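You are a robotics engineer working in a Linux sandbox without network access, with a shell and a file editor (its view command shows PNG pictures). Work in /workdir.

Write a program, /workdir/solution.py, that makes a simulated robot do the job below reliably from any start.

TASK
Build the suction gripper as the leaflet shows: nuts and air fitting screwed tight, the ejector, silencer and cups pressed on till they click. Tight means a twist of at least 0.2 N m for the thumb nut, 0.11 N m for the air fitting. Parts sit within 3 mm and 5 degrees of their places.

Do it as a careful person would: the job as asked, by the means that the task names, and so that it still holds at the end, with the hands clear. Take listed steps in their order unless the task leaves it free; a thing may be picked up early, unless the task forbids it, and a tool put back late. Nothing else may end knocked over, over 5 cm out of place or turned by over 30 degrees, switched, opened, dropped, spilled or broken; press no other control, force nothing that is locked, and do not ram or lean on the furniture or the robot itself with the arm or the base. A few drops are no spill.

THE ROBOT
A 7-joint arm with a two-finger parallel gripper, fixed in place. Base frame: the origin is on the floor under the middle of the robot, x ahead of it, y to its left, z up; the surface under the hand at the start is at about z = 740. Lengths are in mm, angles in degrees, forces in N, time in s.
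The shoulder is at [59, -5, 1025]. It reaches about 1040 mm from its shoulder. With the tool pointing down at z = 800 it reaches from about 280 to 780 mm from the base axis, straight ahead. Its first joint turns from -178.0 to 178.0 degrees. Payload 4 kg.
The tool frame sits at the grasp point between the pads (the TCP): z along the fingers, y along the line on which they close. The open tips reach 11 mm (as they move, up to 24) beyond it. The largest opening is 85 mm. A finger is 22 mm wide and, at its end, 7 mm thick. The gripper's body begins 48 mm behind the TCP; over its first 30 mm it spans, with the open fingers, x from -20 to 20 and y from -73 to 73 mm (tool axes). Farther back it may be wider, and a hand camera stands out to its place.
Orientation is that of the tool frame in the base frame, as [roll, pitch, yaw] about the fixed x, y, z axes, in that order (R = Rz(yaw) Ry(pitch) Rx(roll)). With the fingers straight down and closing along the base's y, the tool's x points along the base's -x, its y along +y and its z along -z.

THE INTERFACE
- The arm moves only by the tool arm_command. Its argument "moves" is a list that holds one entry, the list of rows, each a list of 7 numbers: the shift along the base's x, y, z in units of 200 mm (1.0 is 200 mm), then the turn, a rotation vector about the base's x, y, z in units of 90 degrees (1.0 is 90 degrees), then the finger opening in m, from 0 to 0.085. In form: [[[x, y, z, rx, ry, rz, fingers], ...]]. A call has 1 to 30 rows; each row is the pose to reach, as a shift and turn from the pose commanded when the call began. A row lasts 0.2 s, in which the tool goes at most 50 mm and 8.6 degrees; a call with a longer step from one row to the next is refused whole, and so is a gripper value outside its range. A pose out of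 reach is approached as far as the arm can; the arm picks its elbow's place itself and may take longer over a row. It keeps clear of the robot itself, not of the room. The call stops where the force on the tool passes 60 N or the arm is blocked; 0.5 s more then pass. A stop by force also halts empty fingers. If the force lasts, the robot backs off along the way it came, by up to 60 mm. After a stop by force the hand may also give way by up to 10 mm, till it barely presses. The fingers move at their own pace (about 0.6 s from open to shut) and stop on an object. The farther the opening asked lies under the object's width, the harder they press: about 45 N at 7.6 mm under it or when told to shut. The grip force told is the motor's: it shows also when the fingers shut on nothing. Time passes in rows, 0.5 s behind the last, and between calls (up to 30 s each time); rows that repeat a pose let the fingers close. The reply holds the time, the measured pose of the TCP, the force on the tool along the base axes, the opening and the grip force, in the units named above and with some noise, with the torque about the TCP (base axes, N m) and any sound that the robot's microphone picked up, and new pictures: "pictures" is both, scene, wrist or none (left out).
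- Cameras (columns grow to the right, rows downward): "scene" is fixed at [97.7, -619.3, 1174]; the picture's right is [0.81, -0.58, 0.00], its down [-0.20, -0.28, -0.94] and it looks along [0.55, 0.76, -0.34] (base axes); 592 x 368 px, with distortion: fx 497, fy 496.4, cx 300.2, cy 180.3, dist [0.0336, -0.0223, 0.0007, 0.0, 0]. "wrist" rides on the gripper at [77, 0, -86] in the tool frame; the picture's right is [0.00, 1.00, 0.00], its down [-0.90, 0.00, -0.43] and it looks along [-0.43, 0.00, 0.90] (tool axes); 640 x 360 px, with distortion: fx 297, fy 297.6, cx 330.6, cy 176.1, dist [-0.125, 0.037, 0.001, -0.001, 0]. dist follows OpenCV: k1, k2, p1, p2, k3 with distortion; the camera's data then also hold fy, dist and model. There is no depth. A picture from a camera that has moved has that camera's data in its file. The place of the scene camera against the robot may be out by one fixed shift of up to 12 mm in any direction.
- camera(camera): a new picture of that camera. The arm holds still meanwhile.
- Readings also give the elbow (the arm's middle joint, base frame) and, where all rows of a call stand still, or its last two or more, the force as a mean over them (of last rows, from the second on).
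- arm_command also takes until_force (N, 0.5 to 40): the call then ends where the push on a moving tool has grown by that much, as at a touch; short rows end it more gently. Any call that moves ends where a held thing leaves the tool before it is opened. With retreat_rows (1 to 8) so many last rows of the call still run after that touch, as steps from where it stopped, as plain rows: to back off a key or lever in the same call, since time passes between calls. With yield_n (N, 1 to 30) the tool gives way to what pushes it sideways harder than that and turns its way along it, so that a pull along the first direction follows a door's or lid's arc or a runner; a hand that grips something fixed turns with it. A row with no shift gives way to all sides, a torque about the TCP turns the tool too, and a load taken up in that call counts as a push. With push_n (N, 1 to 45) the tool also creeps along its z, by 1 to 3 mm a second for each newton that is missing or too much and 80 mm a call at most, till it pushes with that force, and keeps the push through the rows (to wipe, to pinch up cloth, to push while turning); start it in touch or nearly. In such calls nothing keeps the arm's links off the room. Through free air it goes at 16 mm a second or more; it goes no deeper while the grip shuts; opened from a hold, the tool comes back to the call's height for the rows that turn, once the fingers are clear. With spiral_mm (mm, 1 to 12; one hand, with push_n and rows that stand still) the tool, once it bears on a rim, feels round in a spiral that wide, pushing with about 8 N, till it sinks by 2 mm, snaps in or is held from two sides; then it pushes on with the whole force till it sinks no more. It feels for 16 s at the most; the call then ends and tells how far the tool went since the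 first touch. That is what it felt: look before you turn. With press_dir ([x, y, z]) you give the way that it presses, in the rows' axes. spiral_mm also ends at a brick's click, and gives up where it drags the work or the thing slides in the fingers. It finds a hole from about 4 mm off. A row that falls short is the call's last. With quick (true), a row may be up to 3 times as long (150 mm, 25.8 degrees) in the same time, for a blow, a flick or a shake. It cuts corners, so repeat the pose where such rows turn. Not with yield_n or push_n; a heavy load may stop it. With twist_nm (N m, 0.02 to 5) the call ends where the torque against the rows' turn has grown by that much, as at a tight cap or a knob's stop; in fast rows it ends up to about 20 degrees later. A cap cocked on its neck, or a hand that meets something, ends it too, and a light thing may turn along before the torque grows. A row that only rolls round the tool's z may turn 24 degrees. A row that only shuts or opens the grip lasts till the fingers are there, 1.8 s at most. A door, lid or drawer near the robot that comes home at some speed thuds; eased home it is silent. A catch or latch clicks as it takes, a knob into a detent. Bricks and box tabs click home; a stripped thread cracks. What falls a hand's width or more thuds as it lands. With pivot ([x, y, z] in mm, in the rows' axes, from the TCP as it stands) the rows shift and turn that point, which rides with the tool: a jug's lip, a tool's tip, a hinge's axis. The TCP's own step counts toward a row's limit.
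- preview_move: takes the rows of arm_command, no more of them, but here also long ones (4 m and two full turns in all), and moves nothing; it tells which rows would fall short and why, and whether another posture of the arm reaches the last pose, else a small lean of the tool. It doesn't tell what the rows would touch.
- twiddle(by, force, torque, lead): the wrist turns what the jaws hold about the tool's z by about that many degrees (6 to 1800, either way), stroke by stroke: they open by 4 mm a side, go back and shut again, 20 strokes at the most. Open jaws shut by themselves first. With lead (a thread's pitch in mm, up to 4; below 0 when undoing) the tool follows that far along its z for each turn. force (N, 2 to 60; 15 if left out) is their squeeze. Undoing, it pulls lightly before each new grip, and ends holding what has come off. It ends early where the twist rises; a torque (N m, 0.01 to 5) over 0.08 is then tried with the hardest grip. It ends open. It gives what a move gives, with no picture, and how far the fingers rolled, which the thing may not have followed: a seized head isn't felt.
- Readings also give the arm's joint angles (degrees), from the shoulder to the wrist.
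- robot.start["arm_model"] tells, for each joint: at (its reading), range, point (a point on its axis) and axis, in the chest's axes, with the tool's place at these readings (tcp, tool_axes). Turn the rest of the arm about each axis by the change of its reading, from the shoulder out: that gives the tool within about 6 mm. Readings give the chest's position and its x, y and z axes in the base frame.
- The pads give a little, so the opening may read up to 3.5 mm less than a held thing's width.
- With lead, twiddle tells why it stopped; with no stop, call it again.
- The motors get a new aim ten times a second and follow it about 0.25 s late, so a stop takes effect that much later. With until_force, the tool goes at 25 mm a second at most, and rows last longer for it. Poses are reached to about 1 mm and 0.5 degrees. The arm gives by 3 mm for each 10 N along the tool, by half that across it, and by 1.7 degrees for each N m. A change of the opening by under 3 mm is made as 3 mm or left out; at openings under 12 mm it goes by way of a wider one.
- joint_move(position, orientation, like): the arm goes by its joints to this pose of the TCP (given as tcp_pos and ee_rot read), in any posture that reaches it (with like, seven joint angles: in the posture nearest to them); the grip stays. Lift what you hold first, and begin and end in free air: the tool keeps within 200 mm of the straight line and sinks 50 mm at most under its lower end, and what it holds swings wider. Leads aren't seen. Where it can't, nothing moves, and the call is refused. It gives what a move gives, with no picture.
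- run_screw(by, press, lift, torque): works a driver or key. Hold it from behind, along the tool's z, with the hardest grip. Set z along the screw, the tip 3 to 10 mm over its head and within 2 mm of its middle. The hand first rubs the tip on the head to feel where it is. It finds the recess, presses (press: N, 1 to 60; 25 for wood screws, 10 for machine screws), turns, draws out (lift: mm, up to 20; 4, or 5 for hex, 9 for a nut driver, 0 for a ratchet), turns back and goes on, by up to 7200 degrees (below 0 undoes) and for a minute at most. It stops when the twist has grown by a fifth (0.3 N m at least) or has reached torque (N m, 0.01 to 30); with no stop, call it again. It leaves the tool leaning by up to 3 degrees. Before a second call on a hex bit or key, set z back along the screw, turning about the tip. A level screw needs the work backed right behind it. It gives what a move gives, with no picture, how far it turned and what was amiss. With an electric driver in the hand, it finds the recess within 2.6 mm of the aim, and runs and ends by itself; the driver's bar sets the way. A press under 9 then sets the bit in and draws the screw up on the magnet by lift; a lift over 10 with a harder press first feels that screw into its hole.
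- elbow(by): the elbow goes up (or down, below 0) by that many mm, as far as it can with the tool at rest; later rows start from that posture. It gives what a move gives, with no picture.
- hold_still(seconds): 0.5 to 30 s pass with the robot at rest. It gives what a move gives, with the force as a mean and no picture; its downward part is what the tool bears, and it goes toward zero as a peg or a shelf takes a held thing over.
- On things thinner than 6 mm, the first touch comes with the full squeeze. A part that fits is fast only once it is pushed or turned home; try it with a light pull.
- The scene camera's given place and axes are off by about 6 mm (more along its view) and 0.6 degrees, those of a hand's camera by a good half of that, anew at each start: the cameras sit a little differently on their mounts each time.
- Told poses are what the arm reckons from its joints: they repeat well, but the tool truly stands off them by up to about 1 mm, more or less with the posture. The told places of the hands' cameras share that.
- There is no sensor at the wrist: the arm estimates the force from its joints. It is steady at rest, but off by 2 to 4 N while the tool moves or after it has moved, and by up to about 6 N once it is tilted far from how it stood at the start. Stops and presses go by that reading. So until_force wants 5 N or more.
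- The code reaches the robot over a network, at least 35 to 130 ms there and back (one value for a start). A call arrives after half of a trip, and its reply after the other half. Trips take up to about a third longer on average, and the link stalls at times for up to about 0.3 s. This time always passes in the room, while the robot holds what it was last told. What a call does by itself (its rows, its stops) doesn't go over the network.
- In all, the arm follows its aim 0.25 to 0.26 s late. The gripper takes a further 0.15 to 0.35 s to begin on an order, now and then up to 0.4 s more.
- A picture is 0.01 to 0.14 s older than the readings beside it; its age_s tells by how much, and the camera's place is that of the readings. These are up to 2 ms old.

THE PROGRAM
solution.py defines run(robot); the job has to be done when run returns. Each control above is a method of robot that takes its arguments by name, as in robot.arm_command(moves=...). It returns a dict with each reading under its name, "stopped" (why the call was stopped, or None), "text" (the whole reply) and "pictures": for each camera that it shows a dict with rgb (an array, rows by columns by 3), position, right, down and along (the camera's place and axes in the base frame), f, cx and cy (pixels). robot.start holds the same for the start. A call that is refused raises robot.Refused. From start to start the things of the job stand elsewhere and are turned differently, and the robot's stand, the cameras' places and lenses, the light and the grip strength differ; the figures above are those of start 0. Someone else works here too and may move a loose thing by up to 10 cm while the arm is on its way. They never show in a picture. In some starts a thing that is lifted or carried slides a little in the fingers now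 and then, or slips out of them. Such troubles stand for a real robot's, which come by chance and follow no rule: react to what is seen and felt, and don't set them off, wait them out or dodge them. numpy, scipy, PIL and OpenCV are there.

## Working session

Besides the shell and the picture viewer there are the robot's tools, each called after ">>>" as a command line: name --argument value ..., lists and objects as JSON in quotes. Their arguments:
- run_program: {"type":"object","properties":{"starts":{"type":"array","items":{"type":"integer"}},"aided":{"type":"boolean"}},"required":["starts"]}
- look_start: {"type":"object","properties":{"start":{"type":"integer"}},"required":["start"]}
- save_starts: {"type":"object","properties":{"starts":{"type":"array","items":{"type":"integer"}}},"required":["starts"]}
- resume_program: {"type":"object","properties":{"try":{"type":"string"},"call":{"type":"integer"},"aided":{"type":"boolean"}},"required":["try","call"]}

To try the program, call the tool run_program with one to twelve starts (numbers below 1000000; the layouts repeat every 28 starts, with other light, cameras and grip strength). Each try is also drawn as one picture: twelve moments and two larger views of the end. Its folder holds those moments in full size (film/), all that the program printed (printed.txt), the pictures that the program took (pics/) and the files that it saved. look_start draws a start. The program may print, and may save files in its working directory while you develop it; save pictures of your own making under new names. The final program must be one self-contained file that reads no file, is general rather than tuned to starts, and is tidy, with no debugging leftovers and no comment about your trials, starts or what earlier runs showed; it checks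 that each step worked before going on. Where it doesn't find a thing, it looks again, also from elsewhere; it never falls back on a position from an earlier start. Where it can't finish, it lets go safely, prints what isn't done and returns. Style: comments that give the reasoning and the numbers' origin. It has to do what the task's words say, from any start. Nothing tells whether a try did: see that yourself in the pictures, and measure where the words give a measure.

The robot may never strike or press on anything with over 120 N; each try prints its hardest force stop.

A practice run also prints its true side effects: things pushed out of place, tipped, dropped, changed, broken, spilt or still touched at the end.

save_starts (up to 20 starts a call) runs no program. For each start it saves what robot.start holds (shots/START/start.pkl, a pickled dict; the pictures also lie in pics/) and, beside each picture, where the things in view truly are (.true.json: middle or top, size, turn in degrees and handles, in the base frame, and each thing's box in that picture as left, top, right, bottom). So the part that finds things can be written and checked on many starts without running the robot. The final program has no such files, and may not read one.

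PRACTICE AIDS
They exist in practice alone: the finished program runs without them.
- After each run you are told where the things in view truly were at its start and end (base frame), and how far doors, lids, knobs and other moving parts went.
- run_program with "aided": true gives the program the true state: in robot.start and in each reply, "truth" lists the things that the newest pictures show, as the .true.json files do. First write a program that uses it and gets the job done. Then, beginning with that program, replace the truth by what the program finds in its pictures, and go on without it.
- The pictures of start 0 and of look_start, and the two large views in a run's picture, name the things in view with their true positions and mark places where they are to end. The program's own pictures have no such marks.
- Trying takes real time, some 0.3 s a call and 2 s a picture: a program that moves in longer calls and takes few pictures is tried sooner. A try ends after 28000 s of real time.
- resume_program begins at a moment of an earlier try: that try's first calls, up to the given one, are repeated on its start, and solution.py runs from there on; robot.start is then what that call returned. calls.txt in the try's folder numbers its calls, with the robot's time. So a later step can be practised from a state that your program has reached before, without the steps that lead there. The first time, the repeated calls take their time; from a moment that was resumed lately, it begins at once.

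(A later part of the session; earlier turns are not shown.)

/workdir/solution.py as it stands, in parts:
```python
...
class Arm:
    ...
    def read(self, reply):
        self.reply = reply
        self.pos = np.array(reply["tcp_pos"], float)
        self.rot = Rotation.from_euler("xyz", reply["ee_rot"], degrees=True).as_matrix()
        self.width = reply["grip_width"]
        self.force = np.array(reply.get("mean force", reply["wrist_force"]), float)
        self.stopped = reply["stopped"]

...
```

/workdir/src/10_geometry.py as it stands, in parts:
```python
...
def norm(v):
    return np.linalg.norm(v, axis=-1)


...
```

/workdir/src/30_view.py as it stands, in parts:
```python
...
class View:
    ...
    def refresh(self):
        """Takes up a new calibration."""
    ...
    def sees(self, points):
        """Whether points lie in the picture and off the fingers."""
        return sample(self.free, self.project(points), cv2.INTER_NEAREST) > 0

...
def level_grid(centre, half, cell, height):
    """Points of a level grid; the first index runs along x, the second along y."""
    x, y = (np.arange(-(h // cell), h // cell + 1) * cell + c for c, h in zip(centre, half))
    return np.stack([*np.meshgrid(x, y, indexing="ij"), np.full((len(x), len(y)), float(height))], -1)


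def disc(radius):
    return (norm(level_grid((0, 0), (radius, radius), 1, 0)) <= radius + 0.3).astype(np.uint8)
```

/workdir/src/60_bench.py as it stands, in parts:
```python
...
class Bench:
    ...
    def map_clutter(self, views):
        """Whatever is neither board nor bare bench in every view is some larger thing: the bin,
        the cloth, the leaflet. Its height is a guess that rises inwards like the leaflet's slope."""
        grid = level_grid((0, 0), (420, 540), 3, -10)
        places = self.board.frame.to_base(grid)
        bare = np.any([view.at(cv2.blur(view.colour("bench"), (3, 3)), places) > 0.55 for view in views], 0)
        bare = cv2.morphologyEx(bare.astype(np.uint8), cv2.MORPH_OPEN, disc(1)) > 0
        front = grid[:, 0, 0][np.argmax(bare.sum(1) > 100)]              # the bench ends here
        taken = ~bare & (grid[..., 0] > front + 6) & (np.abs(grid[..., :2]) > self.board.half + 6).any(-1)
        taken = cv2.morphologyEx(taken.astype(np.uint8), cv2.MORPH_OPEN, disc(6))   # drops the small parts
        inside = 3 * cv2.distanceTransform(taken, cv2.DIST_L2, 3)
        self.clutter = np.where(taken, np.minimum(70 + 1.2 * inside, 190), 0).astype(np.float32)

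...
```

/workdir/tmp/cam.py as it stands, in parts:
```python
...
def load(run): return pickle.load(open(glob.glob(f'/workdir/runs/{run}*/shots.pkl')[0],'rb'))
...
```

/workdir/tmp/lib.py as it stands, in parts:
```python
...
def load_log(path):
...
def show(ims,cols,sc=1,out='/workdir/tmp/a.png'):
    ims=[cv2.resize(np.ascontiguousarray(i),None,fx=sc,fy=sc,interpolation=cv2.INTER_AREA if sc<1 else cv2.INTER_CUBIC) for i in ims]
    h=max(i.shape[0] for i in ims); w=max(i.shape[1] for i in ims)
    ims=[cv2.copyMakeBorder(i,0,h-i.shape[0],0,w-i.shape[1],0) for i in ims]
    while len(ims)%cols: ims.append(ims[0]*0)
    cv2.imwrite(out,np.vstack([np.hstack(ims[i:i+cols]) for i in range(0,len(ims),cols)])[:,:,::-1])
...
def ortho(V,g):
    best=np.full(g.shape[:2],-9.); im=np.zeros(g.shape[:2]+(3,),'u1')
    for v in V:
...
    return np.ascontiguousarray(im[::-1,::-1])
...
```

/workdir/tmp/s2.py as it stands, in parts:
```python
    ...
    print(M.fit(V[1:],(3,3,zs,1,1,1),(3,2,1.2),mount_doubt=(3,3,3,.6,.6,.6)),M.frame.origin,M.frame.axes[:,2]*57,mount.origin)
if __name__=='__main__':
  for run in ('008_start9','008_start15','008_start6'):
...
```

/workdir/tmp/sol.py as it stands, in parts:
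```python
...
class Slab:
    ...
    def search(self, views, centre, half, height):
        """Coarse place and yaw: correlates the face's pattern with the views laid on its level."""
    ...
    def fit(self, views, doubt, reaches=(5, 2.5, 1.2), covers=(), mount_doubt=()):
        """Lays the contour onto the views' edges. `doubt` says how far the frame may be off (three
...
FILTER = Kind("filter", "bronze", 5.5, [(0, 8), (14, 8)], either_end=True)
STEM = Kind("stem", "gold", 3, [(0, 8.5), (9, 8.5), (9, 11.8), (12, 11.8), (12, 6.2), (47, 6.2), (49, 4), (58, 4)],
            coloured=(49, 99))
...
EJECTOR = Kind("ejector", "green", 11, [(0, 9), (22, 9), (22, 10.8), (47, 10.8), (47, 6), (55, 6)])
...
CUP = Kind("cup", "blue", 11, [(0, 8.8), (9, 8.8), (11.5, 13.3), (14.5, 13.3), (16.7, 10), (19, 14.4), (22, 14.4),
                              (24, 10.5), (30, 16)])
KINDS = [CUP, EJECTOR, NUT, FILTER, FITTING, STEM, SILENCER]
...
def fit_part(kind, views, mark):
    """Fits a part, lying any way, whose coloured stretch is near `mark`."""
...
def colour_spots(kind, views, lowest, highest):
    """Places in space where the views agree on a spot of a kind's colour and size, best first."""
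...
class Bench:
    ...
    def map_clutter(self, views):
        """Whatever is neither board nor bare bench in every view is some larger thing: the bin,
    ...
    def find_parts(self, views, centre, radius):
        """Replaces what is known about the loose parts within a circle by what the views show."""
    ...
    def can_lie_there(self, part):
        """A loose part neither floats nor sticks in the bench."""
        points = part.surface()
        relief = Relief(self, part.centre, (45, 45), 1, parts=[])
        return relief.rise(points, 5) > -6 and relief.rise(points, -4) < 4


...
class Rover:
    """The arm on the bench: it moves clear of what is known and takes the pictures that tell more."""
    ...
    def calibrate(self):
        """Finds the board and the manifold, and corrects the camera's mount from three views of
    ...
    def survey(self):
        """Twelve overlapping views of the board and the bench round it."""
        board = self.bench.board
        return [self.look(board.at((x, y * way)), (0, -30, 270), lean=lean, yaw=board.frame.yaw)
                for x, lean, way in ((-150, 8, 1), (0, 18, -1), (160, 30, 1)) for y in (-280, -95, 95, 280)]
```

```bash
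src=''.join(open(f).read() for f in sorted(glob.glob('/workdir/src/*.py')))
open('/workdir/tmp/sol.py','w').write(src)
from sol import *
np.set_printoptions(suppress=True,precision=2,linewidth=200,legacy='1.25')
def tool_of(o): return Frame(o['tcp_pos'],Rotation.from_euler('xyz',o['ee_rot'],degrees=True).as_matrix())
def load_log(path):
    log=pickle.load(open(glob.glob(f'/workdir/runs/{path}/log.pkl')[0],'rb'))
    st=log[0][1]; cam=Camera(st['pictures']['wrist'],tool_of(st)); V=[]; truth={}
    for tag,o in log:
        if 'wrist' in o.get('pictures',{}):
            v=View(cam,o['pictures']['wrist']['rgb'],tool_of(o),max(1,o['grip_width'])); v.tag=tag; v.truth=o.get('truth') or []; V.append(v)
            for th in v.truth:
                k=[k for k in truth if k[0]==th['name'] and norm(np.array(k[1])-th['centre'])<8]
                if k: del truth[k[0]]
                truth[(th['name'],tuple(th['centre']))]=th
    return log,V,cam,list(truth.values())
def show(ims,cols,sc=1,out='/workdir/tmp/a.png'):
    ims=[cv2.resize(np.ascontiguousarray(i),None,fx=sc,fy=sc,interpolation=cv2.INTER_AREA if sc<1 else cv2.INTER_CUBIC) for i in ims]
    h=max(i.shape[0] for i in ims); w=max(i.shape[1] for i in ims)
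    ims=[cv2.copyMakeBorder(i,0,h-i.shape[0],0,w-i.shape[1],0) for i in ims]
    while len(ims)%cols: ims.append(ims[0]*0)
    cv2.imwrite(out,np.vstack([np.hstack(ims[i:i+cols]) for i in range(0,len(ims),cols)])[:,:,::-1])
KN={'bronze filter':'FILTER','cup stem':'STEM','thumb nut':'NUT','air fitting':'FITTING','ejector cartridge':'EJECTOR','silencer':'SILENCER','suction cup':'CUP'}
def kind_of(t): return globals().get(KN.get(t['name'],''))
def crop(v,part,size=200,half=40,txt='',maps=False,dots=True):
    c=part.centre; p=v.project(c); s=size/2/(297/v.eye.to_local(c)[2]*half)
    A=np.array([[s,0,size/2-p[0]*s],[0,s,size/2-p[1]*s]])
    im=cv2.warpAffine(v.rgb if not maps else np.dstack([(v.maps(part.kind.colour)[...,0]*255).astype('u1')]*3),A,(size,size),flags=cv2.INTER_CUBIC)
    k=part.kind; k.evidence(v,c[None],part.axis[None],1)
    cam=v.eye; cl=cam.to_local(c); a=part.axis@cam.axes; ac=unit(np.cross(a,cl)); F=np.stack([ac,np.cross(a,ac),a]); i=int(round(angle(a,-cl)/10))
    for q,sh in zip(v.camera.pixels(k.contours[0][i]@F+cl),k.contours[2][i]):
        if dots: cv2.circle(im,tuple(np.round((A@[*q,1])*4).astype(int)),4,[(255,0,255),(255,0,0),(0,255,255)][int(sh)],-1,cv2.LINE_AA,2)
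    cv2.putText(im,txt,(2,12),0,0.42,(255,255,0)); return im
def ortho(V,g):
    best=np.full(g.shape[:2],-9.); im=np.zeros(g.shape[:2]+(3,),'u1')
    for v in V:
        px=v.project(g); w=np.where(v.sees(g),-norm(v.eye.origin-g)/1000,-9); m=w>best; im[m]=sample(v.rgb,px)[m]; best=np.maximum(best,w)
    return np.ascontiguousarray(im[::-1,::-1])
class FakeRobot:
    """Kinematics-free stand-in: replays pictures in order."""
    class Refused(Exception): pass
    def __init__(s,log): s.start=log[0][1]; s.pics=[o for t,o in log[1:] if o.get('pictures')]; s.last=s.start
    def arm_command(s,moves,pictures='none',**k):
        rows=np.array(moves[0]); d=np.diff(np.vstack([np.zeros(7),rows]),axis=0); R=Rotation.from_rotvec(np.vstack([np.zeros(3),rows[:,3:6]*90]),degrees=True)
        assert norm(d[:,:3]).max()*200<=50 and np.degrees((R[1:]*R[:-1].inv()).magnitude()).max()<=8.6 and len(rows)<=30
        if pictures!='none': s.last=s.pics.pop(0)
        else:
            t=tool_of(s.last); s.last=dict(s.last,tcp_pos=t.origin+rows[-1,:3]*200,ee_rot=Rotation.from_matrix(R[-1].as_matrix()@t.axes).as_euler('xyz',degrees=True))
        return s.last
EOF
cat > tmp/f1.py <<'EOF'
from lib import *
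ims=[]
for run in ('008_start9','008_start15','008_start6'):
    log,V,cam,truth=load_log(run)
    cal=[l for l in log if l[0]=='cal']; sv=[l for l in log if l[0]=='survey']
    r=Rover(FakeRobot([log[0],log[1],sv[10]]+cal+sv)); bench=r.bench
    print('share',r.calibrate(),r.camera.mount.origin,r.camera.neutral,bench.board.frame.origin,bench.board.frame.yaw); V=r.survey()
    bench.manifold.fit(r.calibration+V,(3,3,3,1,1,1),(2,1.2),mount_doubt=(3,3,3,.6,.6,.6))
    bench.board.frame.origin[2]=bench.manifold.frame.origin[2]-38; print(bench.board.fit(V,(5,5,.1,.05,.05,2),(5,3,2)),bench.board.frame.origin,bench.board.frame.yaw)
    bench.plate.search(V,bench.board.frame.origin,(300,440),764); bench.plate.fit(V,(10,10,10,20,20,5),(14,10,7,5,3,2,1.2))
    bench.map_clutter(V+r.calibration[:2]); t=time.time(); bench.find_parts(V,bench.board.frame.origin,600); print('find',len(bench.loose),round(time.time()-t,1))
    print([(p.kind.name,round(p.score,2)) for p in bench.loose])
    t=time.time(); R=r.surroundings(); print(time.time()-t); im=ortho(V,level_grid(R.grid.mean((0,1)),(420,540),2,745))
    for p in bench.loose:
        q=(R.grid[-1,-1]-p.centre)/2; cv2.putText(im,p.kind.name[:3],(int(q[1])+6,int(q[0])),0,.4,(255,255,0))
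    ims+=[im,cv2.resize(cv2.applyColorMap(np.clip(np.sqrt(np.maximum(R.heights-739,0))*19,0,255).astype('u1'),cv2.COLORMAP_TURBO)[::-1,::-1,::-1],im.shape[1::-1])]
show(ims[::2]+ims[1::2],3)
EOF
cd tmp && python3 f1.py
```

```text
Traceback (most recent call last):
  File "/workdir/tmp/f1.py", line 7, in <module>
    print('share',r.calibrate(),r.camera.mount.origin,r.camera.neutral,bench.board.frame.origin,bench.board.frame.yaw); V=r.survey()
                  ~~~~~~~~~~~^^
  File "/workdir/tmp/sol.py", line 904, in calibrate
    views = [self.look(ahead + [0, side, 0], (0, -90, 430), lean=12, yaw=0) for side in (-110, 110)]
             ~~~~~~~~~^^^^^^^^^^^^^^^^^^^^^^^^^^^^^^^^^^^^^^^^^^^^^^^^^^^^^
  File "/workdir/tmp/sol.py", line 896, in look
    self.go(pos, rot, rest=2, picture=True)
    ~~~~~~~^^^^^^^^^^^^^^^^^^^^^^^^^^^^^^^^
  File "/workdir/tmp/sol.py", line 874, in go
    return arm.along([*places, pos], [*turns, rot], **options)
           ~~~~~~~~~^^^^^^^^^^^^^^^^^^^^^^^^^^^^^^^^^^^^^^^^^^
  File "/workdir/tmp/sol.py", line 241, in along
    return self.follow(zip(places, Slerp(time, rot)(ticks).as_matrix()), **options)
           ~~~~~~~~~~~^^^^^^^^^^^^^^^^^^^^^^^^^^^^^^^^^^^^^^^^^^^^^^^^^^^^^^^^^^^^^
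  File "/workdir/tmp/sol.py", line 186, in follow
    poses = list(poses) + [poses[-1]] * rest
                           ~~~~~^^^^
TypeError: 'zip' object is not subscriptable
```

View /workdir/tmp/a.png

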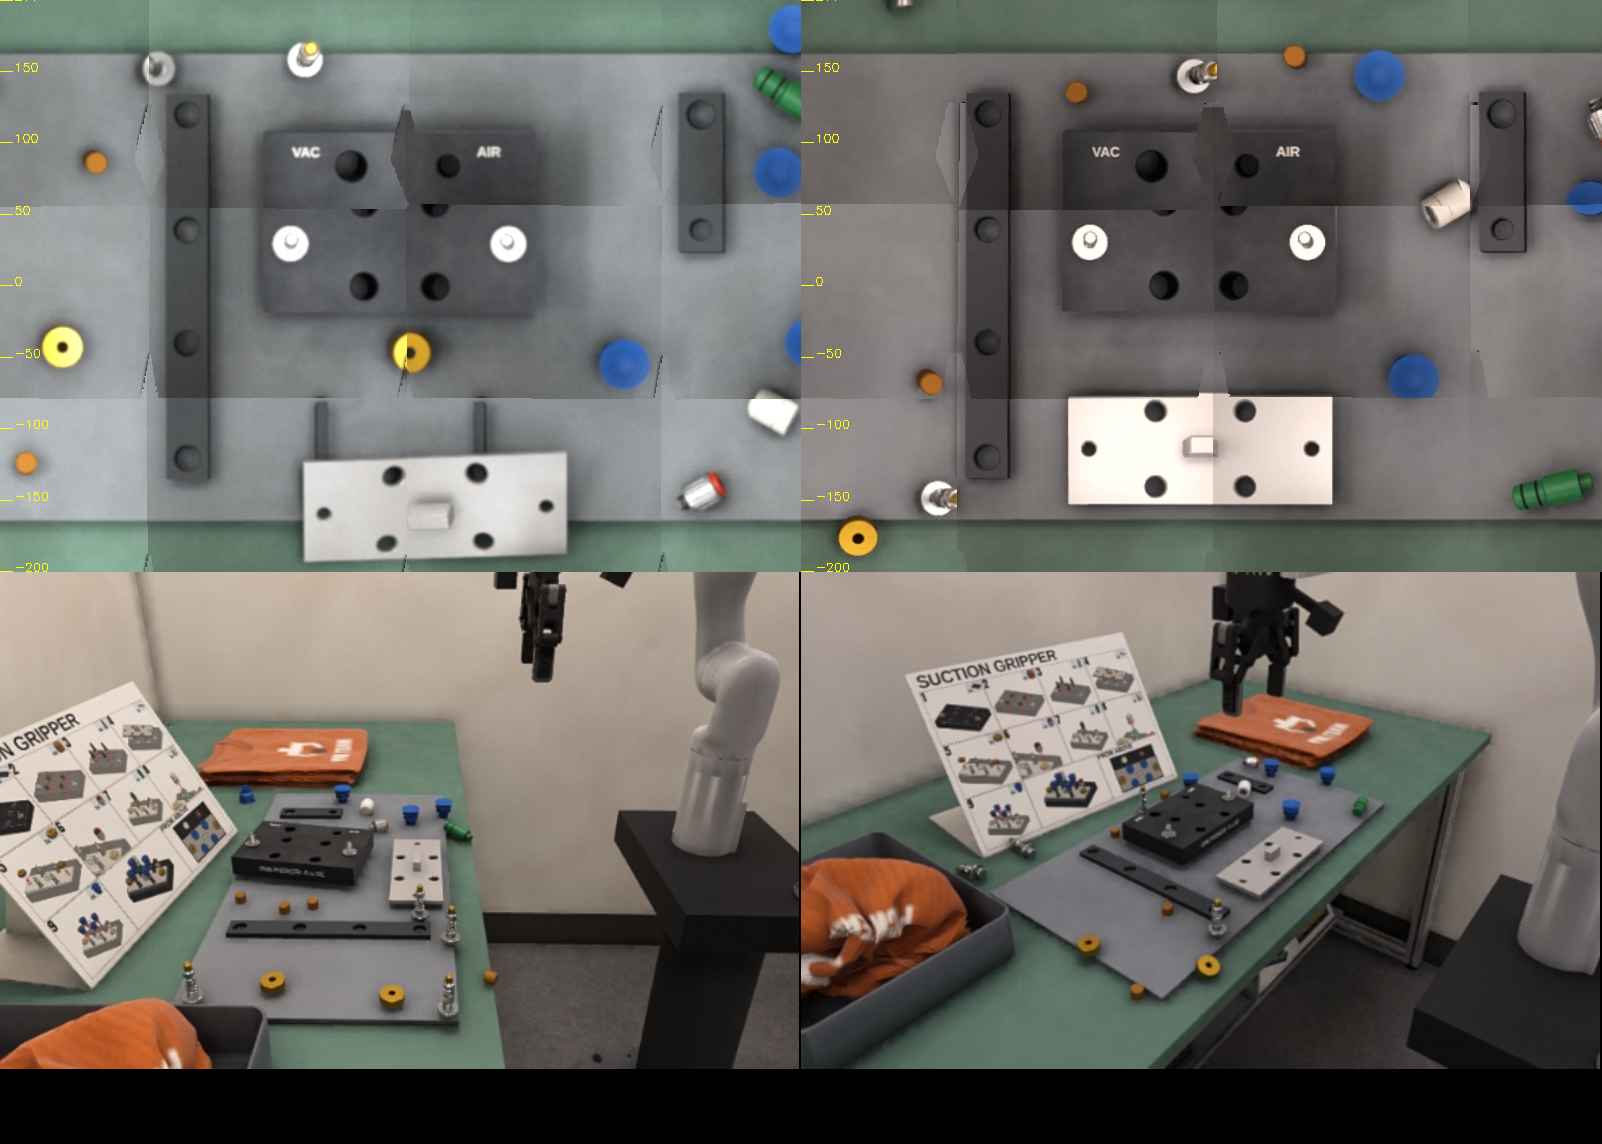

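```bash
cd /workdir && sed -i 's/self.follow(zip(places, Slerp(time, rot)(ticks).as_matrix()), /self.follow(list(zip(places, Slerp(time, rot)(ticks).as_matrix())), /; s/poses = list(poses) + \[poses\[-1\]\] \* rest/poses = poses + [poses[-1]] * rest/' src/20_hand.py && sed -i '1a if os.path.exists("/workdir/tmp/a.png"): os.remove("/workdir/tmp/a.png")' tmp/lib.py && cd tmp && python3 f1.py
```

```text
share 0.8481894150417827 [ 75.78   0.72 -89.9 ] [0.98 1.   1.02] [557.52 130.97 749.85] -0.12153994522277488
0.7798003523194363 [557.59 130.18 749.76] 0.04712448057127289
find 18 15.2
[('cup', 0.56), ('cup', 0.53), ('cup', 0.52), ('cup', 0.34), ('ejector', 0.51), ('thumb nut', 0.55), ('thumb nut', 0.52), ('filter', 0.46), ('filter', 0.46), ('filter', 0.41), ('filter', 0.4), ('air fitting', 0.41), ('stem', 0.62), ('stem', 0.59), ('stem', 0.52), ('stem', 0.37), ('stem', 0.33), ('silencer', 0.36)]
0.10632681846618652
share 0.8703148425787106 [ 78.52  -0.24 -78.48] [1.04 1.   0.95] [657.48 130.71 749.54] 0.022267467411590688
0.8840490797546012 [657.67 130.59 749.47] 0.07848020941873433
find 16 12.0
[('cup', 0.63), ('cup', 0.59), ('cup', 0.46), ('ejector', 0.61), ('thumb nut', 0.6), ('thumb nut', 0.57), ('filter', 0.53), ('filter', 0.5), ('filter', 0.49), ('filter', 0.47), ('air fitting', 0.48), ('stem', 0.72), ('stem', 0.72), ('stem', 0.69), ('stem', 0.69), ('silencer', 0.43)]
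0.08891057968139648
share 0.8881019830028328 [ 68.98   0.7  -79.88] [1.03 0.99 0.98] [558.15  80.46 749.87] -0.06818314163079352
0.8796407185628743 [558.14  80.57 750.04] 0.011174457973726184
find 16 11.8
[('cup', 0.7), ('cup', 0.65), ('cup', 0.63), ('ejector', 0.66), ('thumb nut', 0.63), ('thumb nut', 0.6), ('filter', 0.57), ('filter', 0.57), ('filter', 0.52), ('filter', 0.49), ('air fitting', 0.53), ('stem', 0.74), ('stem', 0.72), ('stem', 0.53), ('stem', 0.46), ('silencer', 0.49)]
0.11315488815307617
```

View /workdir/tmp/a.png

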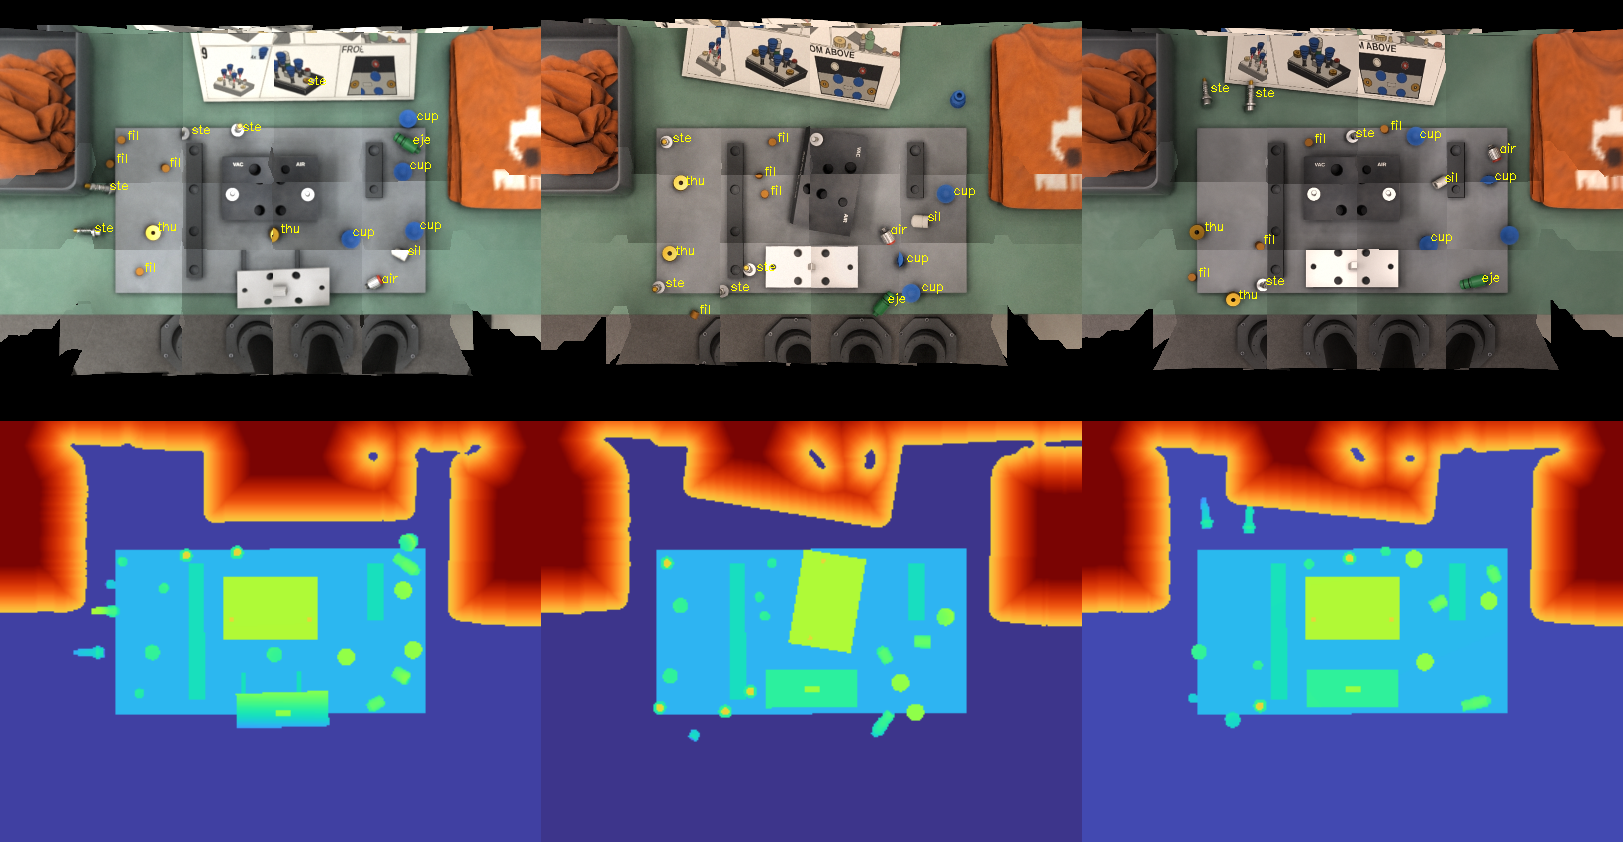

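```bash
cd /workdir && python3 - <<'EOF'
s=open('/workdir/src/60_bench.py').read()
s=s.replace('''        bare = cv2.morphologyEx(bare.astype(np.uint8), cv2.MORPH_OPEN, disc(1)) > 0
''','''        _, patches, sizes, _ = cv2.connectedComponentsWithStats(cv2.morphologyEx(bare.astype(np.uint8), cv2.MORPH_OPEN, disc(1)))
        bare = (patches > 0) & (sizes[patches, cv2.CC_STAT_AREA] > 300)  # not the green in drawings
''')
open('/workdir/src/60_bench.py','w').write(s)
EOF
cat > build.sh <<'EOF'
#!/bin/sh
# build.sh [extra files]: solution.py = src/*.py + extras
cd /workdir && cat src/*.py "$@" > solution.py && python3 -m py_compile solution.py && wc -l solution.py
EOF
chmod +x build.sh && ./build.sh exp/e5.py
```

```text
969 solution.py
```

>>> run_program --starts '[12,15,2,4,16,17]' --aided true

```text
start 12: the program ran to its end; ended at 159 s after 66 calls; force stops 0; side effects: none; picture: runs/009_start12/film.png
truly, at the start (base frame, mm): gripper manifold middle [554.0, 130.0, 778.0], turned -90.0 degrees; bronze filter middle [660.0, 388.0, 757.0], turned 175.0 degrees; cup stem middle [530.0, 4.0, 779.0], turned 148.0 degrees; bronze filter middle [563.0, 453.0, 748.0], turned -180.0 degrees; cup stem middle [346.0, 409.0, 779.0], turned -10.0 degrees; bronze filter middle [420.0, 452.0, 747.0], turned -48.0 degrees; cup stem middle [497.0, 494.0, 749.0], turned 22.0 degrees; bronze filter middle [328.0, 307.0, 748.0], turned -90.0 degrees; cup stem middle [472.0, 335.0, 779.0], turned -6.0 degrees; clamp plate middle [393.0, 130.0, 770.0], turned -90.0 degrees; thumb nut middle [569.0, 363.0, 757.0], turned 104.0 degrees; thumb nut middle [662.0, 307.0, 757.0], turned 159.0 degrees; air fitting middle [466.0, 125.0, 761.0], turned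 51.0 degrees; ejector cartridge middle [663.0, 133.0, 761.0], turned 138.0 degrees; silencer middle [310.0, -9.0, 752.0], turned -150.0 degrees; suction cup middle [384.0, -62.0, 765.0], turned -52.0 degrees
truly, at the end (base frame, mm): gripper manifold middle [554.0, 130.0, 778.0], turned -90.0 degrees; bronze filter middle [660.0, 388.0, 757.0], turned 175.0 degrees; cup stem middle [530.0, 4.0, 779.0], turned 148.0 degrees; bronze filter middle [563.0, 453.0, 748.0], turned -180.0 degrees; cup stem middle [346.0, 409.0, 779.0], turned -10.0 degrees; bronze filter middle [420.0, 452.0, 747.0], turned -48.0 degrees; cup stem middle [497.0, 494.0, 749.0], turned 22.0 degrees; bronze filter middle [328.0, 307.0, 748.0], turned -90.0 degrees; cup stem middle [472.0, 335.0, 779.0], turned -6.0 degrees; clamp plate middle [393.0, 130.0, 770.0], turned -90.0 degrees; thumb nut middle [527.0, 406.0, 757.0], turned 104.0 degrees; thumb nut middle [662.0, 307.0, 757.0], turned 159.0 degrees; air fitting middle [468.0, 125.0, 761.0], turned -9.0 degrees; ejector cartridge middle [664.0, 135.0, 761.0], turned 45.0 degrees; silencer middle [310.0, -9.0, 752.0], turned -150.0 degrees; suction cup middle [384.0, -62.0, 765.0], turned -52.0 degrees
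share 0.8283712784588442 [ 80.3   0.9 -88.6] [506.9 129.4 750. ] 0.1
find 16 43.7
total 227 159.4

start 15: the program ran to its end; ended at 161 s after 66 calls; force stops 0; side effects: none; picture: runs/009_start15/film.png
truly, at the start (base frame, mm): gripper manifold middle [719.0, 99.0, 778.0], turned 171.0 degrees; bronze filter middle [727.0, 234.0, 757.0], turned 176.0 degrees; cup stem middle [498.0, 303.0, 779.0], turned 70.0 degrees; bronze filter middle [795.0, 209.0, 757.0], turned -54.0 degrees; cup stem middle [538.0, 252.0, 779.0], turned 52.0 degrees; bronze filter middle [689.0, 223.0, 757.0], turned 116.0 degrees; cup stem middle [795.0, 419.0, 779.0], turned 31.0 degrees; bronze filter middle [451.0, 365.0, 748.0], turned 63.0 degrees; cup stem middle [506.0, 434.0, 779.0], turned 152.0 degrees; clamp plate middle [543.0, 130.0, 770.0], turned -90.0 degrees; thumb nut middle [710.0, 392.0, 757.0], turned 38.0 degrees; thumb nut middle [569.0, 413.0, 757.0], turned -124.0 degrees; air fitting middle [611.0, -17.0, 761.0], turned -59.0 degrees; ejector cartridge middle [472.0, -11.0, 754.0], turned -138.0 degrees; silencer middle [637.0, -91.0, 762.0], turned 176.0 degrees; suction cup middle [879.0, -163.0, 755.0], turned -176.0 degrees
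truly, at the end (base frame, mm): gripper manifold middle [719.0, 99.0, 778.0], turned 171.0 degrees; bronze filter middle [727.0, 234.0, 757.0], turned 176.0 degrees; cup stem middle [498.0, 303.0, 779.0], turned 70.0 degrees; bronze filter middle [795.0, 209.0, 757.0], turned -54.0 degrees; cup stem middle [538.0, 252.0, 779.0], turned 52.0 degrees; bronze filter middle [689.0, 223.0, 757.0], turned 116.0 degrees; cup stem middle [795.0, 419.0, 779.0], turned 31.0 degrees; bronze filter middle [451.0, 365.0, 748.0], turned 63.0 degrees; cup stem middle [506.0, 434.0, 779.0], turned 152.0 degrees; clamp plate middle [543.0, 130.0, 770.0], turned -90.0 degrees; thumb nut middle [710.0, 392.0, 757.0], turned 38.0 degrees; thumb nut middle [569.0, 413.0, 757.0], turned -124.0 degrees; air fitting middle [611.0, -17.0, 761.0], turned -59.0 degrees; ejector cartridge middle [472.0, -11.0, 754.0], turned -138.0 degrees; silencer middle [637.0, -91.0, 762.0], turned 177.0 degrees; suction cup middle [879.0, -163.0, 755.0], turned -176.0 degrees
share 0.8520923520923521 [ 78.7  -1.  -78.9] [657.4 130.5 750.1] 0.1
find 16 42.6
total 208 161.4

start 2: the program ran to its end; ended at 168 s after 69 calls; force stops 0; side effects: none; picture: runs/009_start2/film.png
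truly, at the start (base frame, mm): gripper manifold middle [582.0, 1.0, 778.0], turned -99.0 degrees; bronze filter middle [727.0, 163.0, 750.0], turned 15.0 degrees; cup stem middle [423.0, 364.0, 749.0], turned 38.0 degrees; bronze filter middle [712.0, -34.0, 757.0], turned -149.0 degrees; cup stem middle [478.0, 172.0, 779.0], turned 1.0 degrees; bronze filter middle [704.0, 258.0, 757.0], turned -169.0 degrees; cup stem middle [390.0, 238.0, 779.0], turned 174.0 degrees; bronze filter middle [566.0, 158.0, 757.0], turned 109.0 degrees; cup stem middle [598.0, 271.0, 779.0], turned 99.0 degrees; clamp plate middle [438.0, -17.0, 770.0], turned -89.0 degrees; thumb nut middle [628.0, 190.0, 757.0], turned -160.0 degrees; thumb nut middle [486.0, 313.0, 747.0], turned -44.0 degrees; air fitting middle [564.0, -149.0, 761.0], turned 47.0 degrees; ejector cartridge middle [770.0, -305.0, 751.0], turned 179.0 degrees; silencer middle [465.0, -143.0, 761.0], turned -72.0 degrees; suction cup middle [711.0, -84.0, 765.0], turned 61.0 degrees
truly, at the end (base frame, mm): gripper manifold middle [582.0, 1.0, 778.0], turned -99.0 degrees; bronze filter middle [727.0, 163.0, 750.0], turned 15.0 degrees; cup stem middle [423.0, 364.0, 749.0], turned 38.0 degrees; bronze filter middle [712.0, -34.0, 757.0], turned -149.0 degrees; cup stem middle [478.0, 172.0, 779.0], turned 1.0 degrees; bronze filter middle [704.0, 258.0, 757.0], turned -169.0 degrees; cup stem middle [390.0, 238.0, 779.0], turned 174.0 degrees; bronze filter middle [567.0, 230.0, 757.0], turned 117.0 degrees; cup stem middle [598.0, 271.0, 779.0], turned 99.0 degrees; clamp plate middle [438.0, -17.0, 770.0], turned -89.0 degrees; thumb nut middle [628.0, 190.0, 757.0], turned -160.0 degrees; thumb nut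 middle [486.0, 313.0, 747.0], turned -44.0 degrees; air fitting middle [565.0, -148.0, 761.0], turned 27.0 degrees; ejector cartridge middle [770.0, -305.0, 751.0], turned 179.0 degrees; silencer middle [466.0, -142.0, 762.0], turned 13.0 degrees; suction cup middle [711.0, -84.0, 765.0], turned 61.0 degrees
share 0.8969982342554443 [ 75.1   0.1 -87.2] [553. -16. 750.] 0.8
find 17 37.6
total 216 168.4

start 4: the program ran to its end; ended at 166 s after 69 calls; force stops 0; side effects: none; picture: runs/009_start4/film.png
truly, at the start (base frame, mm): gripper manifold middle [654.0, 180.0, 778.0], turned -90.0 degrees; bronze filter middle [673.0, 361.0, 757.0], turned 21.0 degrees; cup stem middle [730.0, 506.0, 769.0], turned -76.0 degrees; bronze filter middle [574.0, 391.0, 757.0], turned -180.0 degrees; cup stem middle [561.0, 84.0, 779.0], turned 176.0 degrees; bronze filter middle [565.0, 228.0, 757.0], turned -61.0 degrees; cup stem middle [590.0, 35.0, 779.0], turned -70.0 degrees; bronze filter middle [435.0, 391.0, 747.0], turned 119.0 degrees; cup stem middle [658.0, 468.0, 779.0], turned 78.0 degrees; clamp plate middle [472.0, 194.0, 770.0], turned 91.0 degrees; thumb nut middle [571.0, 465.0, 757.0], turned -62.0 degrees; thumb nut middle [516.0, 478.0, 757.0], turned -48.0 degrees; air fitting middle [426.0, 46.0, 751.0], turned -40.0 degrees; ejector cartridge middle [614.0, -98.0, 761.0], turned 141.0 degrees; silencer middle [715.0, -69.0, 761.0], turned 130.0 degrees; suction cup middle [741.0, 7.0, 765.0], turned -91.0 degrees
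truly, at the end (base frame, mm): gripper manifold middle [654.0, 180.0, 778.0], turned -90.0 degrees; bronze filter middle [673.0, 361.0, 757.0], turned 21.0 degrees; cup stem middle [730.0, 506.0, 769.0], turned -76.0 degrees; bronze filter middle [574.0, 391.0, 757.0], turned -180.0 degrees; cup stem middle [561.0, 84.0, 779.0], turned 176.0 degrees; bronze filter middle [565.0, 228.0, 757.0], turned -61.0 degrees; cup stem middle [590.0, 35.0, 779.0], turned -70.0 degrees; bronze filter middle [435.0, 391.0, 747.0], turned 119.0 degrees; cup stem middle [658.0, 468.0, 779.0], turned 78.0 degrees; clamp plate middle [472.0, 194.0, 770.0], turned 91.0 degrees; thumb nut middle [571.0, 465.0, 757.0], turned -62.0 degrees; thumb nut middle [516.0, 478.0, 757.0], turned -48.0 degrees; air fitting middle [426.0, 46.0, 751.0], turned -40.0 degrees; ejector cartridge middle [614.0, -98.0, 761.0], turned 141.0 degrees; silencer middle [715.0, -69.0, 761.0], turned 130.0 degrees; suction cup middle [741.0, 7.0, 765.0], turned -91.0 degrees
share 0.8982947624847747 [ 75.9  -3.4 -86.2] [608.3 180.3 749.9] -0.1
find 17 29.3
total 199 166.0

start 16: the program ran to its end; ended at 160 s after 66 calls; force stops 0; side effects: none; picture: runs/009_start16/film.png
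truly, at the start (base frame, mm): gripper manifold middle [743.0, 20.0, 778.0], turned -91.0 degrees; bronze filter middle [750.0, 147.0, 757.0], turned 173.0 degrees; cup stem middle [587.0, 358.0, 769.0], turned -12.0 degrees; bronze filter middle [652.0, 227.0, 757.0], turned 153.0 degrees; cup stem middle [807.0, 167.0, 779.0], turned -168.0 degrees; bronze filter middle [581.0, 148.0, 757.0], turned -177.0 degrees; cup stem middle [769.0, 289.0, 779.0], turned -38.0 degrees; bronze filter middle [622.0, 314.0, 757.0], turned 88.0 degrees; cup stem middle [539.0, 353.0, 769.0], turned 91.0 degrees; clamp plate middle [526.0, 29.0, 770.0], turned -78.0 degrees; thumb nut middle [732.0, 233.0, 757.0], turned -74.0 degrees; thumb nut middle [486.0, 323.0, 753.0], turned -149.0 degrees; air fitting middle [643.0, -136.0, 761.0], turned 11.0 degrees; ejector cartridge middle [797.0, -266.0, 761.0], turned 2.0 degrees; silencer middle [813.0, -191.0, 761.0], turned 162.0 degrees; suction cup middle [573.0, -103.0, 765.0], turned -174.0 degrees
truly, at the end (base frame, mm): gripper manifold middle [743.0, 20.0, 778.0], turned -91.0 degrees; bronze filter middle [750.0, 147.0, 757.0], turned 173.0 degrees; cup stem middle [587.0, 358.0, 769.0], turned -12.0 degrees; bronze filter middle [652.0, 227.0, 757.0], turned 153.0 degrees; cup stem middle [807.0, 167.0, 779.0], turned -168.0 degrees; bronze filter middle [581.0, 148.0, 757.0], turned -177.0 degrees; cup stem middle [769.0, 289.0, 779.0], turned -38.0 degrees; bronze filter middle [622.0, 314.0, 757.0], turned 88.0 degrees; cup stem middle [539.0, 353.0, 769.0], turned 91.0 degrees; clamp plate middle [526.0, 29.0, 770.0], turned -78.0 degrees; thumb nut middle [732.0, 233.0, 757.0], turned -74.0 degrees; thumb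 nut middle [486.0, 323.0, 753.0], turned -149.0 degrees; air fitting middle [643.0, -136.0, 761.0], turned 11.0 degrees; ejector cartridge middle [797.0, -266.0, 761.0], turned 2.0 degrees; silencer middle [813.0, -191.0, 761.0], turned 162.0 degrees; suction cup middle [573.0, -103.0, 765.0], turned -174.0 degrees
share 0.8864218616567037 [ 70.8   2.2 -79.6] [658.2  30.7 750. ] 0.0
find 16 45.4
total 206 159.6

start 17: the program ran to its end; ended at 159 s after 66 calls; force stops 0; side effects: none; picture: runs/009_start17/film.png
truly, at the start (base frame, mm): gripper manifold middle [554.0, 180.0, 778.0], turned -90.0 degrees; bronze filter middle [327.0, 416.0, 747.0], turned -169.0 degrees; cup stem middle [672.0, 359.0, 779.0], turned -121.0 degrees; bronze filter middle [632.0, 300.0, 757.0], turned 172.0 degrees; cup stem middle [328.0, 332.0, 769.0], turned -6.0 degrees; bronze filter middle [687.0, 422.0, 748.0], turned 90.0 degrees; cup stem middle [477.0, 476.0, 779.0], turned 49.0 degrees; bronze filter middle [397.0, 488.0, 757.0], turned 129.0 degrees; cup stem middle [541.0, 305.0, 779.0], turned 147.0 degrees; clamp plate middle [375.0, 126.0, 770.0], turned 90.0 degrees; thumb nut middle [461.0, 146.0, 757.0], turned 169.0 degrees; thumb nut middle [394.0, 281.0, 757.0], turned -122.0 degrees; air fitting middle [353.0, -36.0, 761.0], turned -14.0 degrees; ejector cartridge middle [698.0, 212.0, 751.0], turned -151.0 degrees; silencer middle [711.0, -40.0, 751.0], turned 74.0 degrees; suction cup middle [452.0, 205.0, 765.0], turned -9.0 degrees
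truly, at the end (base frame, mm): gripper manifold middle [554.0, 180.0, 778.0], turned -90.0 degrees; bronze filter middle [327.0, 416.0, 747.0], turned -169.0 degrees; cup stem middle [672.0, 359.0, 779.0], turned -121.0 degrees; bronze filter middle [632.0, 300.0, 757.0], turned 172.0 degrees; cup stem middle [328.0, 332.0, 769.0], turned -6.0 degrees; bronze filter middle [687.0, 422.0, 748.0], turned 90.0 degrees; cup stem middle [477.0, 476.0, 779.0], turned 49.0 degrees; bronze filter middle [397.0, 488.0, 757.0], turned 129.0 degrees; cup stem middle [541.0, 305.0, 779.0], turned 147.0 degrees; clamp plate middle [375.0, 126.0, 770.0], turned 90.0 degrees; thumb nut middle [461.0, 146.0, 757.0], turned 169.0 degrees; thumb nut middle [394.0, 281.0, 757.0], turned -122.0 degrees; air fitting middle [353.0, -36.0, 761.0], turned -14.0 degrees; ejector cartridge middle [698.0, 212.0, 751.0], turned -151.0 degrees; silencer middle [711.0, -40.0, 751.0], turned 74.0 degrees; suction cup middle [452.0, 205.0, 765.0], turned -9.0 degrees
share 0.8885664538595474 [ 80.5   0.4 -87.5] [508.4 179.9 750. ] 0.1
find 16 28.3
total 191 159.1
```

```bash
cd /workdir/tmp && cat > f2.py <<'EOF'
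from lib import *
def prep(run,find=True):
    log,V0,cam,truth=load_log(run)
    r=Rover(FakeRobot(log)); bench=r.bench
    r.calibrate(); V=r.survey()
    bench.manifold.fit(r.calibration+V,(3,3,3,1,1,1),(2,1.2),mount_doubt=(3,3,3,.6,.6,.6))
    bench.board.frame.origin[2]=bench.manifold.frame.origin[2]-38; bench.board.fit(V,(5,5,.1,.05,.05,2),(5,3,2))
    bench.plate.search(V,bench.board.frame.origin,(300,440),764); bench.plate.fit(V,(10,10,10,20,20,5),(14,10,7,5,3,2,1.2))
    bench.map_clutter(V+r.calibration[:2])
    pickle.dump((r.camera,bench),open(f'st_{run}.pkl','wb'))
def restore(run):
    log,V,cam,truth=load_log(run); c,bench=pickle.load(open(f'st_{run}.pkl','rb')); cam.mount,cam.neutral=c.mount,c.neutral
    for v in V: v.refresh()
    return V,bench,truth
RUNS=[f'009_start{i}' for i in (12,15,2,4,16,17)]
if __name__=='__main__':
  ims=[]
  for run in RUNS:
    prep(run); V,bench,truth=restore(run); S=[v for v in V if v.tag=='survey']
    t=time.time(); bench.find_parts(S,bench.board.frame.origin,600); print(run,len(bench.loose),round(time.time()-t,1),[ (k.name[:3],sum(p.kind is k for p in bench.loose),round(min(p.score for p in bench.loose if p.kind is k),2)) for k in KINDS])
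    pickle.dump([(p.kind.name,p.centre,p.axis) for p in bench.loose],open(f'loose_{run}.pkl','wb'))
    g=level_grid(bench.board.frame.origin[:2],(320,500),1.9,745); im=ortho(S,g)
    for p in bench.loose:
        q=(g[-1,-1]-p.centre)/1.9; cv2.putText(im,p.kind.name[:3],(int(q[1])+6,int(q[0])),0,.4,(255,255,0))
    ims.append(im)
  show(ims,3)
EOF
python3 f2.py
```

```text
009_start12 16 15.1 [('cup', 4, 0.44), ('eje', 1, 0.49), ('thu', 2, 0.26), ('fil', 3, 0.4), ('air', 1, 0.37), ('ste', 4, 0.33), ('sil', 1, 0.46)]
009_start15 16 14.4 [('cup', 3, 0.46), ('eje', 1, 0.57), ('thu', 2, 0.49), ('fil', 4, 0.43), ('air', 1, 0.49), ('ste', 4, 0.63), ('sil', 1, 0.37)]
009_start2 17 13.9 [('cup', 4, 0.56), ('eje', 1, 0.53), ('thu', 2, 0.48), ('fil', 4, 0.46), ('air', 1, 0.44), ('ste', 4, 0.37), ('sil', 1, 0.41)]
009_start4 17 12.6 [('cup', 4, 0.3), ('eje', 1, 0.6), ('thu', 2, 0.58), ('fil', 4, 0.5), ('air', 1, 0.59), ('ste', 4, 0.61), ('sil', 1, 0.49)]Traceback (most recent call last):
  File "/workdir/tmp/f2.py", line 20, in <module>
    t=time.time(); bench.find_parts(S,bench.board.frame.origin,600); print(run,len(bench.loose),round(time.time()-t,1),[ (k.name[:3],sum(p.kind is k for p in bench.loose),round(min(p.score for p in bench.loose if p.kind is k),2)) for k in KINDS])
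                                                                                                                                                                                 ~~~^^^^^^^^^^^^^^^^^^^^^^^^^^^^^^^^^^^^^^^^^^^^^
ValueError: min() iterable argument is empty
```

View /workdir/tmp/a.png

```text
The path /workdir/tmp/a.png does not exist. Please provide a valid path.
```

```bash
cd /workdir/tmp && sed -i 's/round(min(p.score for p in bench.loose if p.kind is k),2))/round(min([p.score for p in bench.loose if p.kind is k]+[9]),2))/' f2.py && python3 f2.py | tail -2
```

```text
009_start16 16 14.9 [('cup', 4, 0.41), ('eje', 0, 9), ('thu', 2, 0.4), ('fil', 4, 0.56), ('air', 1, 0.46), ('ste', 4, 0.61), ('sil', 1, 0.59)]
009_start17 16 13.6 [('cup', 3, 0.55), ('eje', 1, 0.62), ('thu', 2, 0.58), ('fil', 4, 0.4), ('air', 1, 0.47), ('ste', 4, 0.64), ('sil', 1, 0.38)]
```

View /workdir/tmp/a.png

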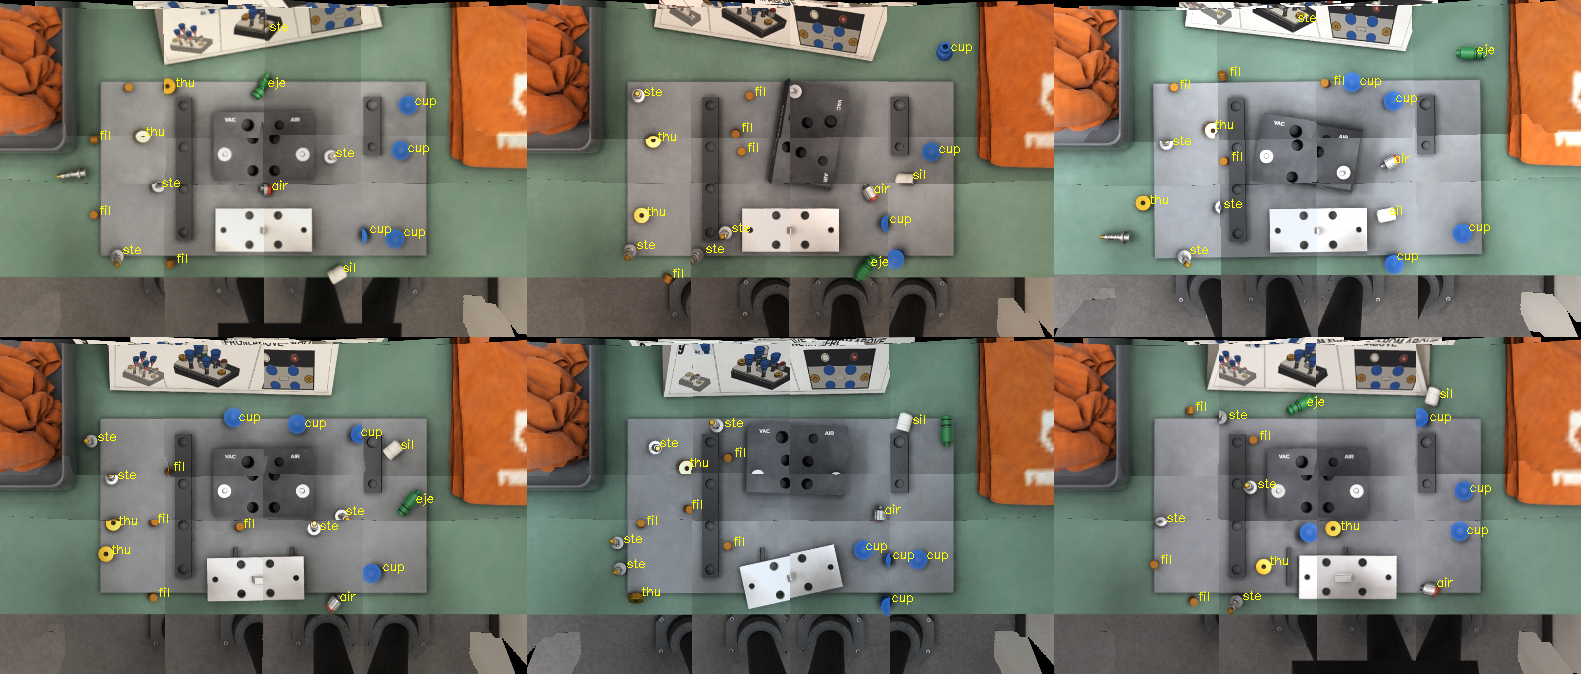

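```bash
cd /workdir/tmp && cat > f3.py <<'EOF'
from f2 import *
ims=[]
for run,k,c in (('12',STEM,(497,494,749)),('12',FILTER,(660,388,757)),('2',STEM,(423,364,749)),('15',CUP,(492,-70,765)),('17',CUP,(452,205,765)),('16',EJECTOR,(797,-266,761))):
    V,bench,truth=restore('009_start'+run); S=[v for v in V if v.tag=='survey']; c=np.array(c,float)
    sp=[s for s in colour_spots(k,S,742,840) if norm(s-c)<35]
    print(run,k.name,[(s-c).round().tolist() for s in sp[:4]])
    s=sp[0] if sp else c
    near=sorted((v for v in S if v.sees(s)),key=lambda v:norm(v.eye.origin-s))[:4]
    p=fit_part(k,near,s); print('   ',len(near),p.centre-c,p.axis,p.score,bench.can_lie_there(p))
    row=[crop(v,p) for v in near]+[crop(v,p,maps=True) for v in near]; ims+=row+[row[0]*0]*(8-len(row))
show(ims,8,0.9)
EOF
python3 f3.py
```

```text
12 stem [[-5.0, 24.0, -2.0], [-5.0, 25.0, -6.0]]
    3 [-0.63  1.05 -4.17] [-0.15  0.99 -0.04] 0.36873144 False
12 filter [[-0.0, 3.0, -4.0], [0.0, -1.0, -8.0]]
    2 [-0.27 -0.76 -2.65] [-0.11 -0.01  0.99] 0.4479687 True
2 stem [[1.0, 25.0, 2.0], [1.0, 26.0, 0.0], [1.0, 28.0, -2.0]]
    3 [ 0.2   2.75 -0.67] [ 0.02  0.99 -0.14] 0.48302576 True
15 cup [[2.0, -6.0, 6.0], [1.0, -11.0, 2.0], [2.0, -17.0, 13.0], [1.0, -7.0, 6.0]]
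    4 [ 3.49 -7.45  0.89] [0.03 0.01 1.  ] 0.5432628 True
17 cup [[-2.0, 2.0, 18.0], [1.0, 3.0, 4.0], [1.0, 4.0, 12.0], [3.0, -3.0, 18.0]]
    4 [ 1.23 -0.15 18.84] [-0.14 -0.   -0.99] 0.20499901 False
16 ejector [[-7.0, -4.0, -7.0], [0.0, 0.0, -12.0], [-1.0, -5.0, -7.0], [-13.0, 0.0, -10.0]]
    3 [ 0.83 -2.12 -3.69] [-0.96  0.17  0.23] 0.43872175 False
```

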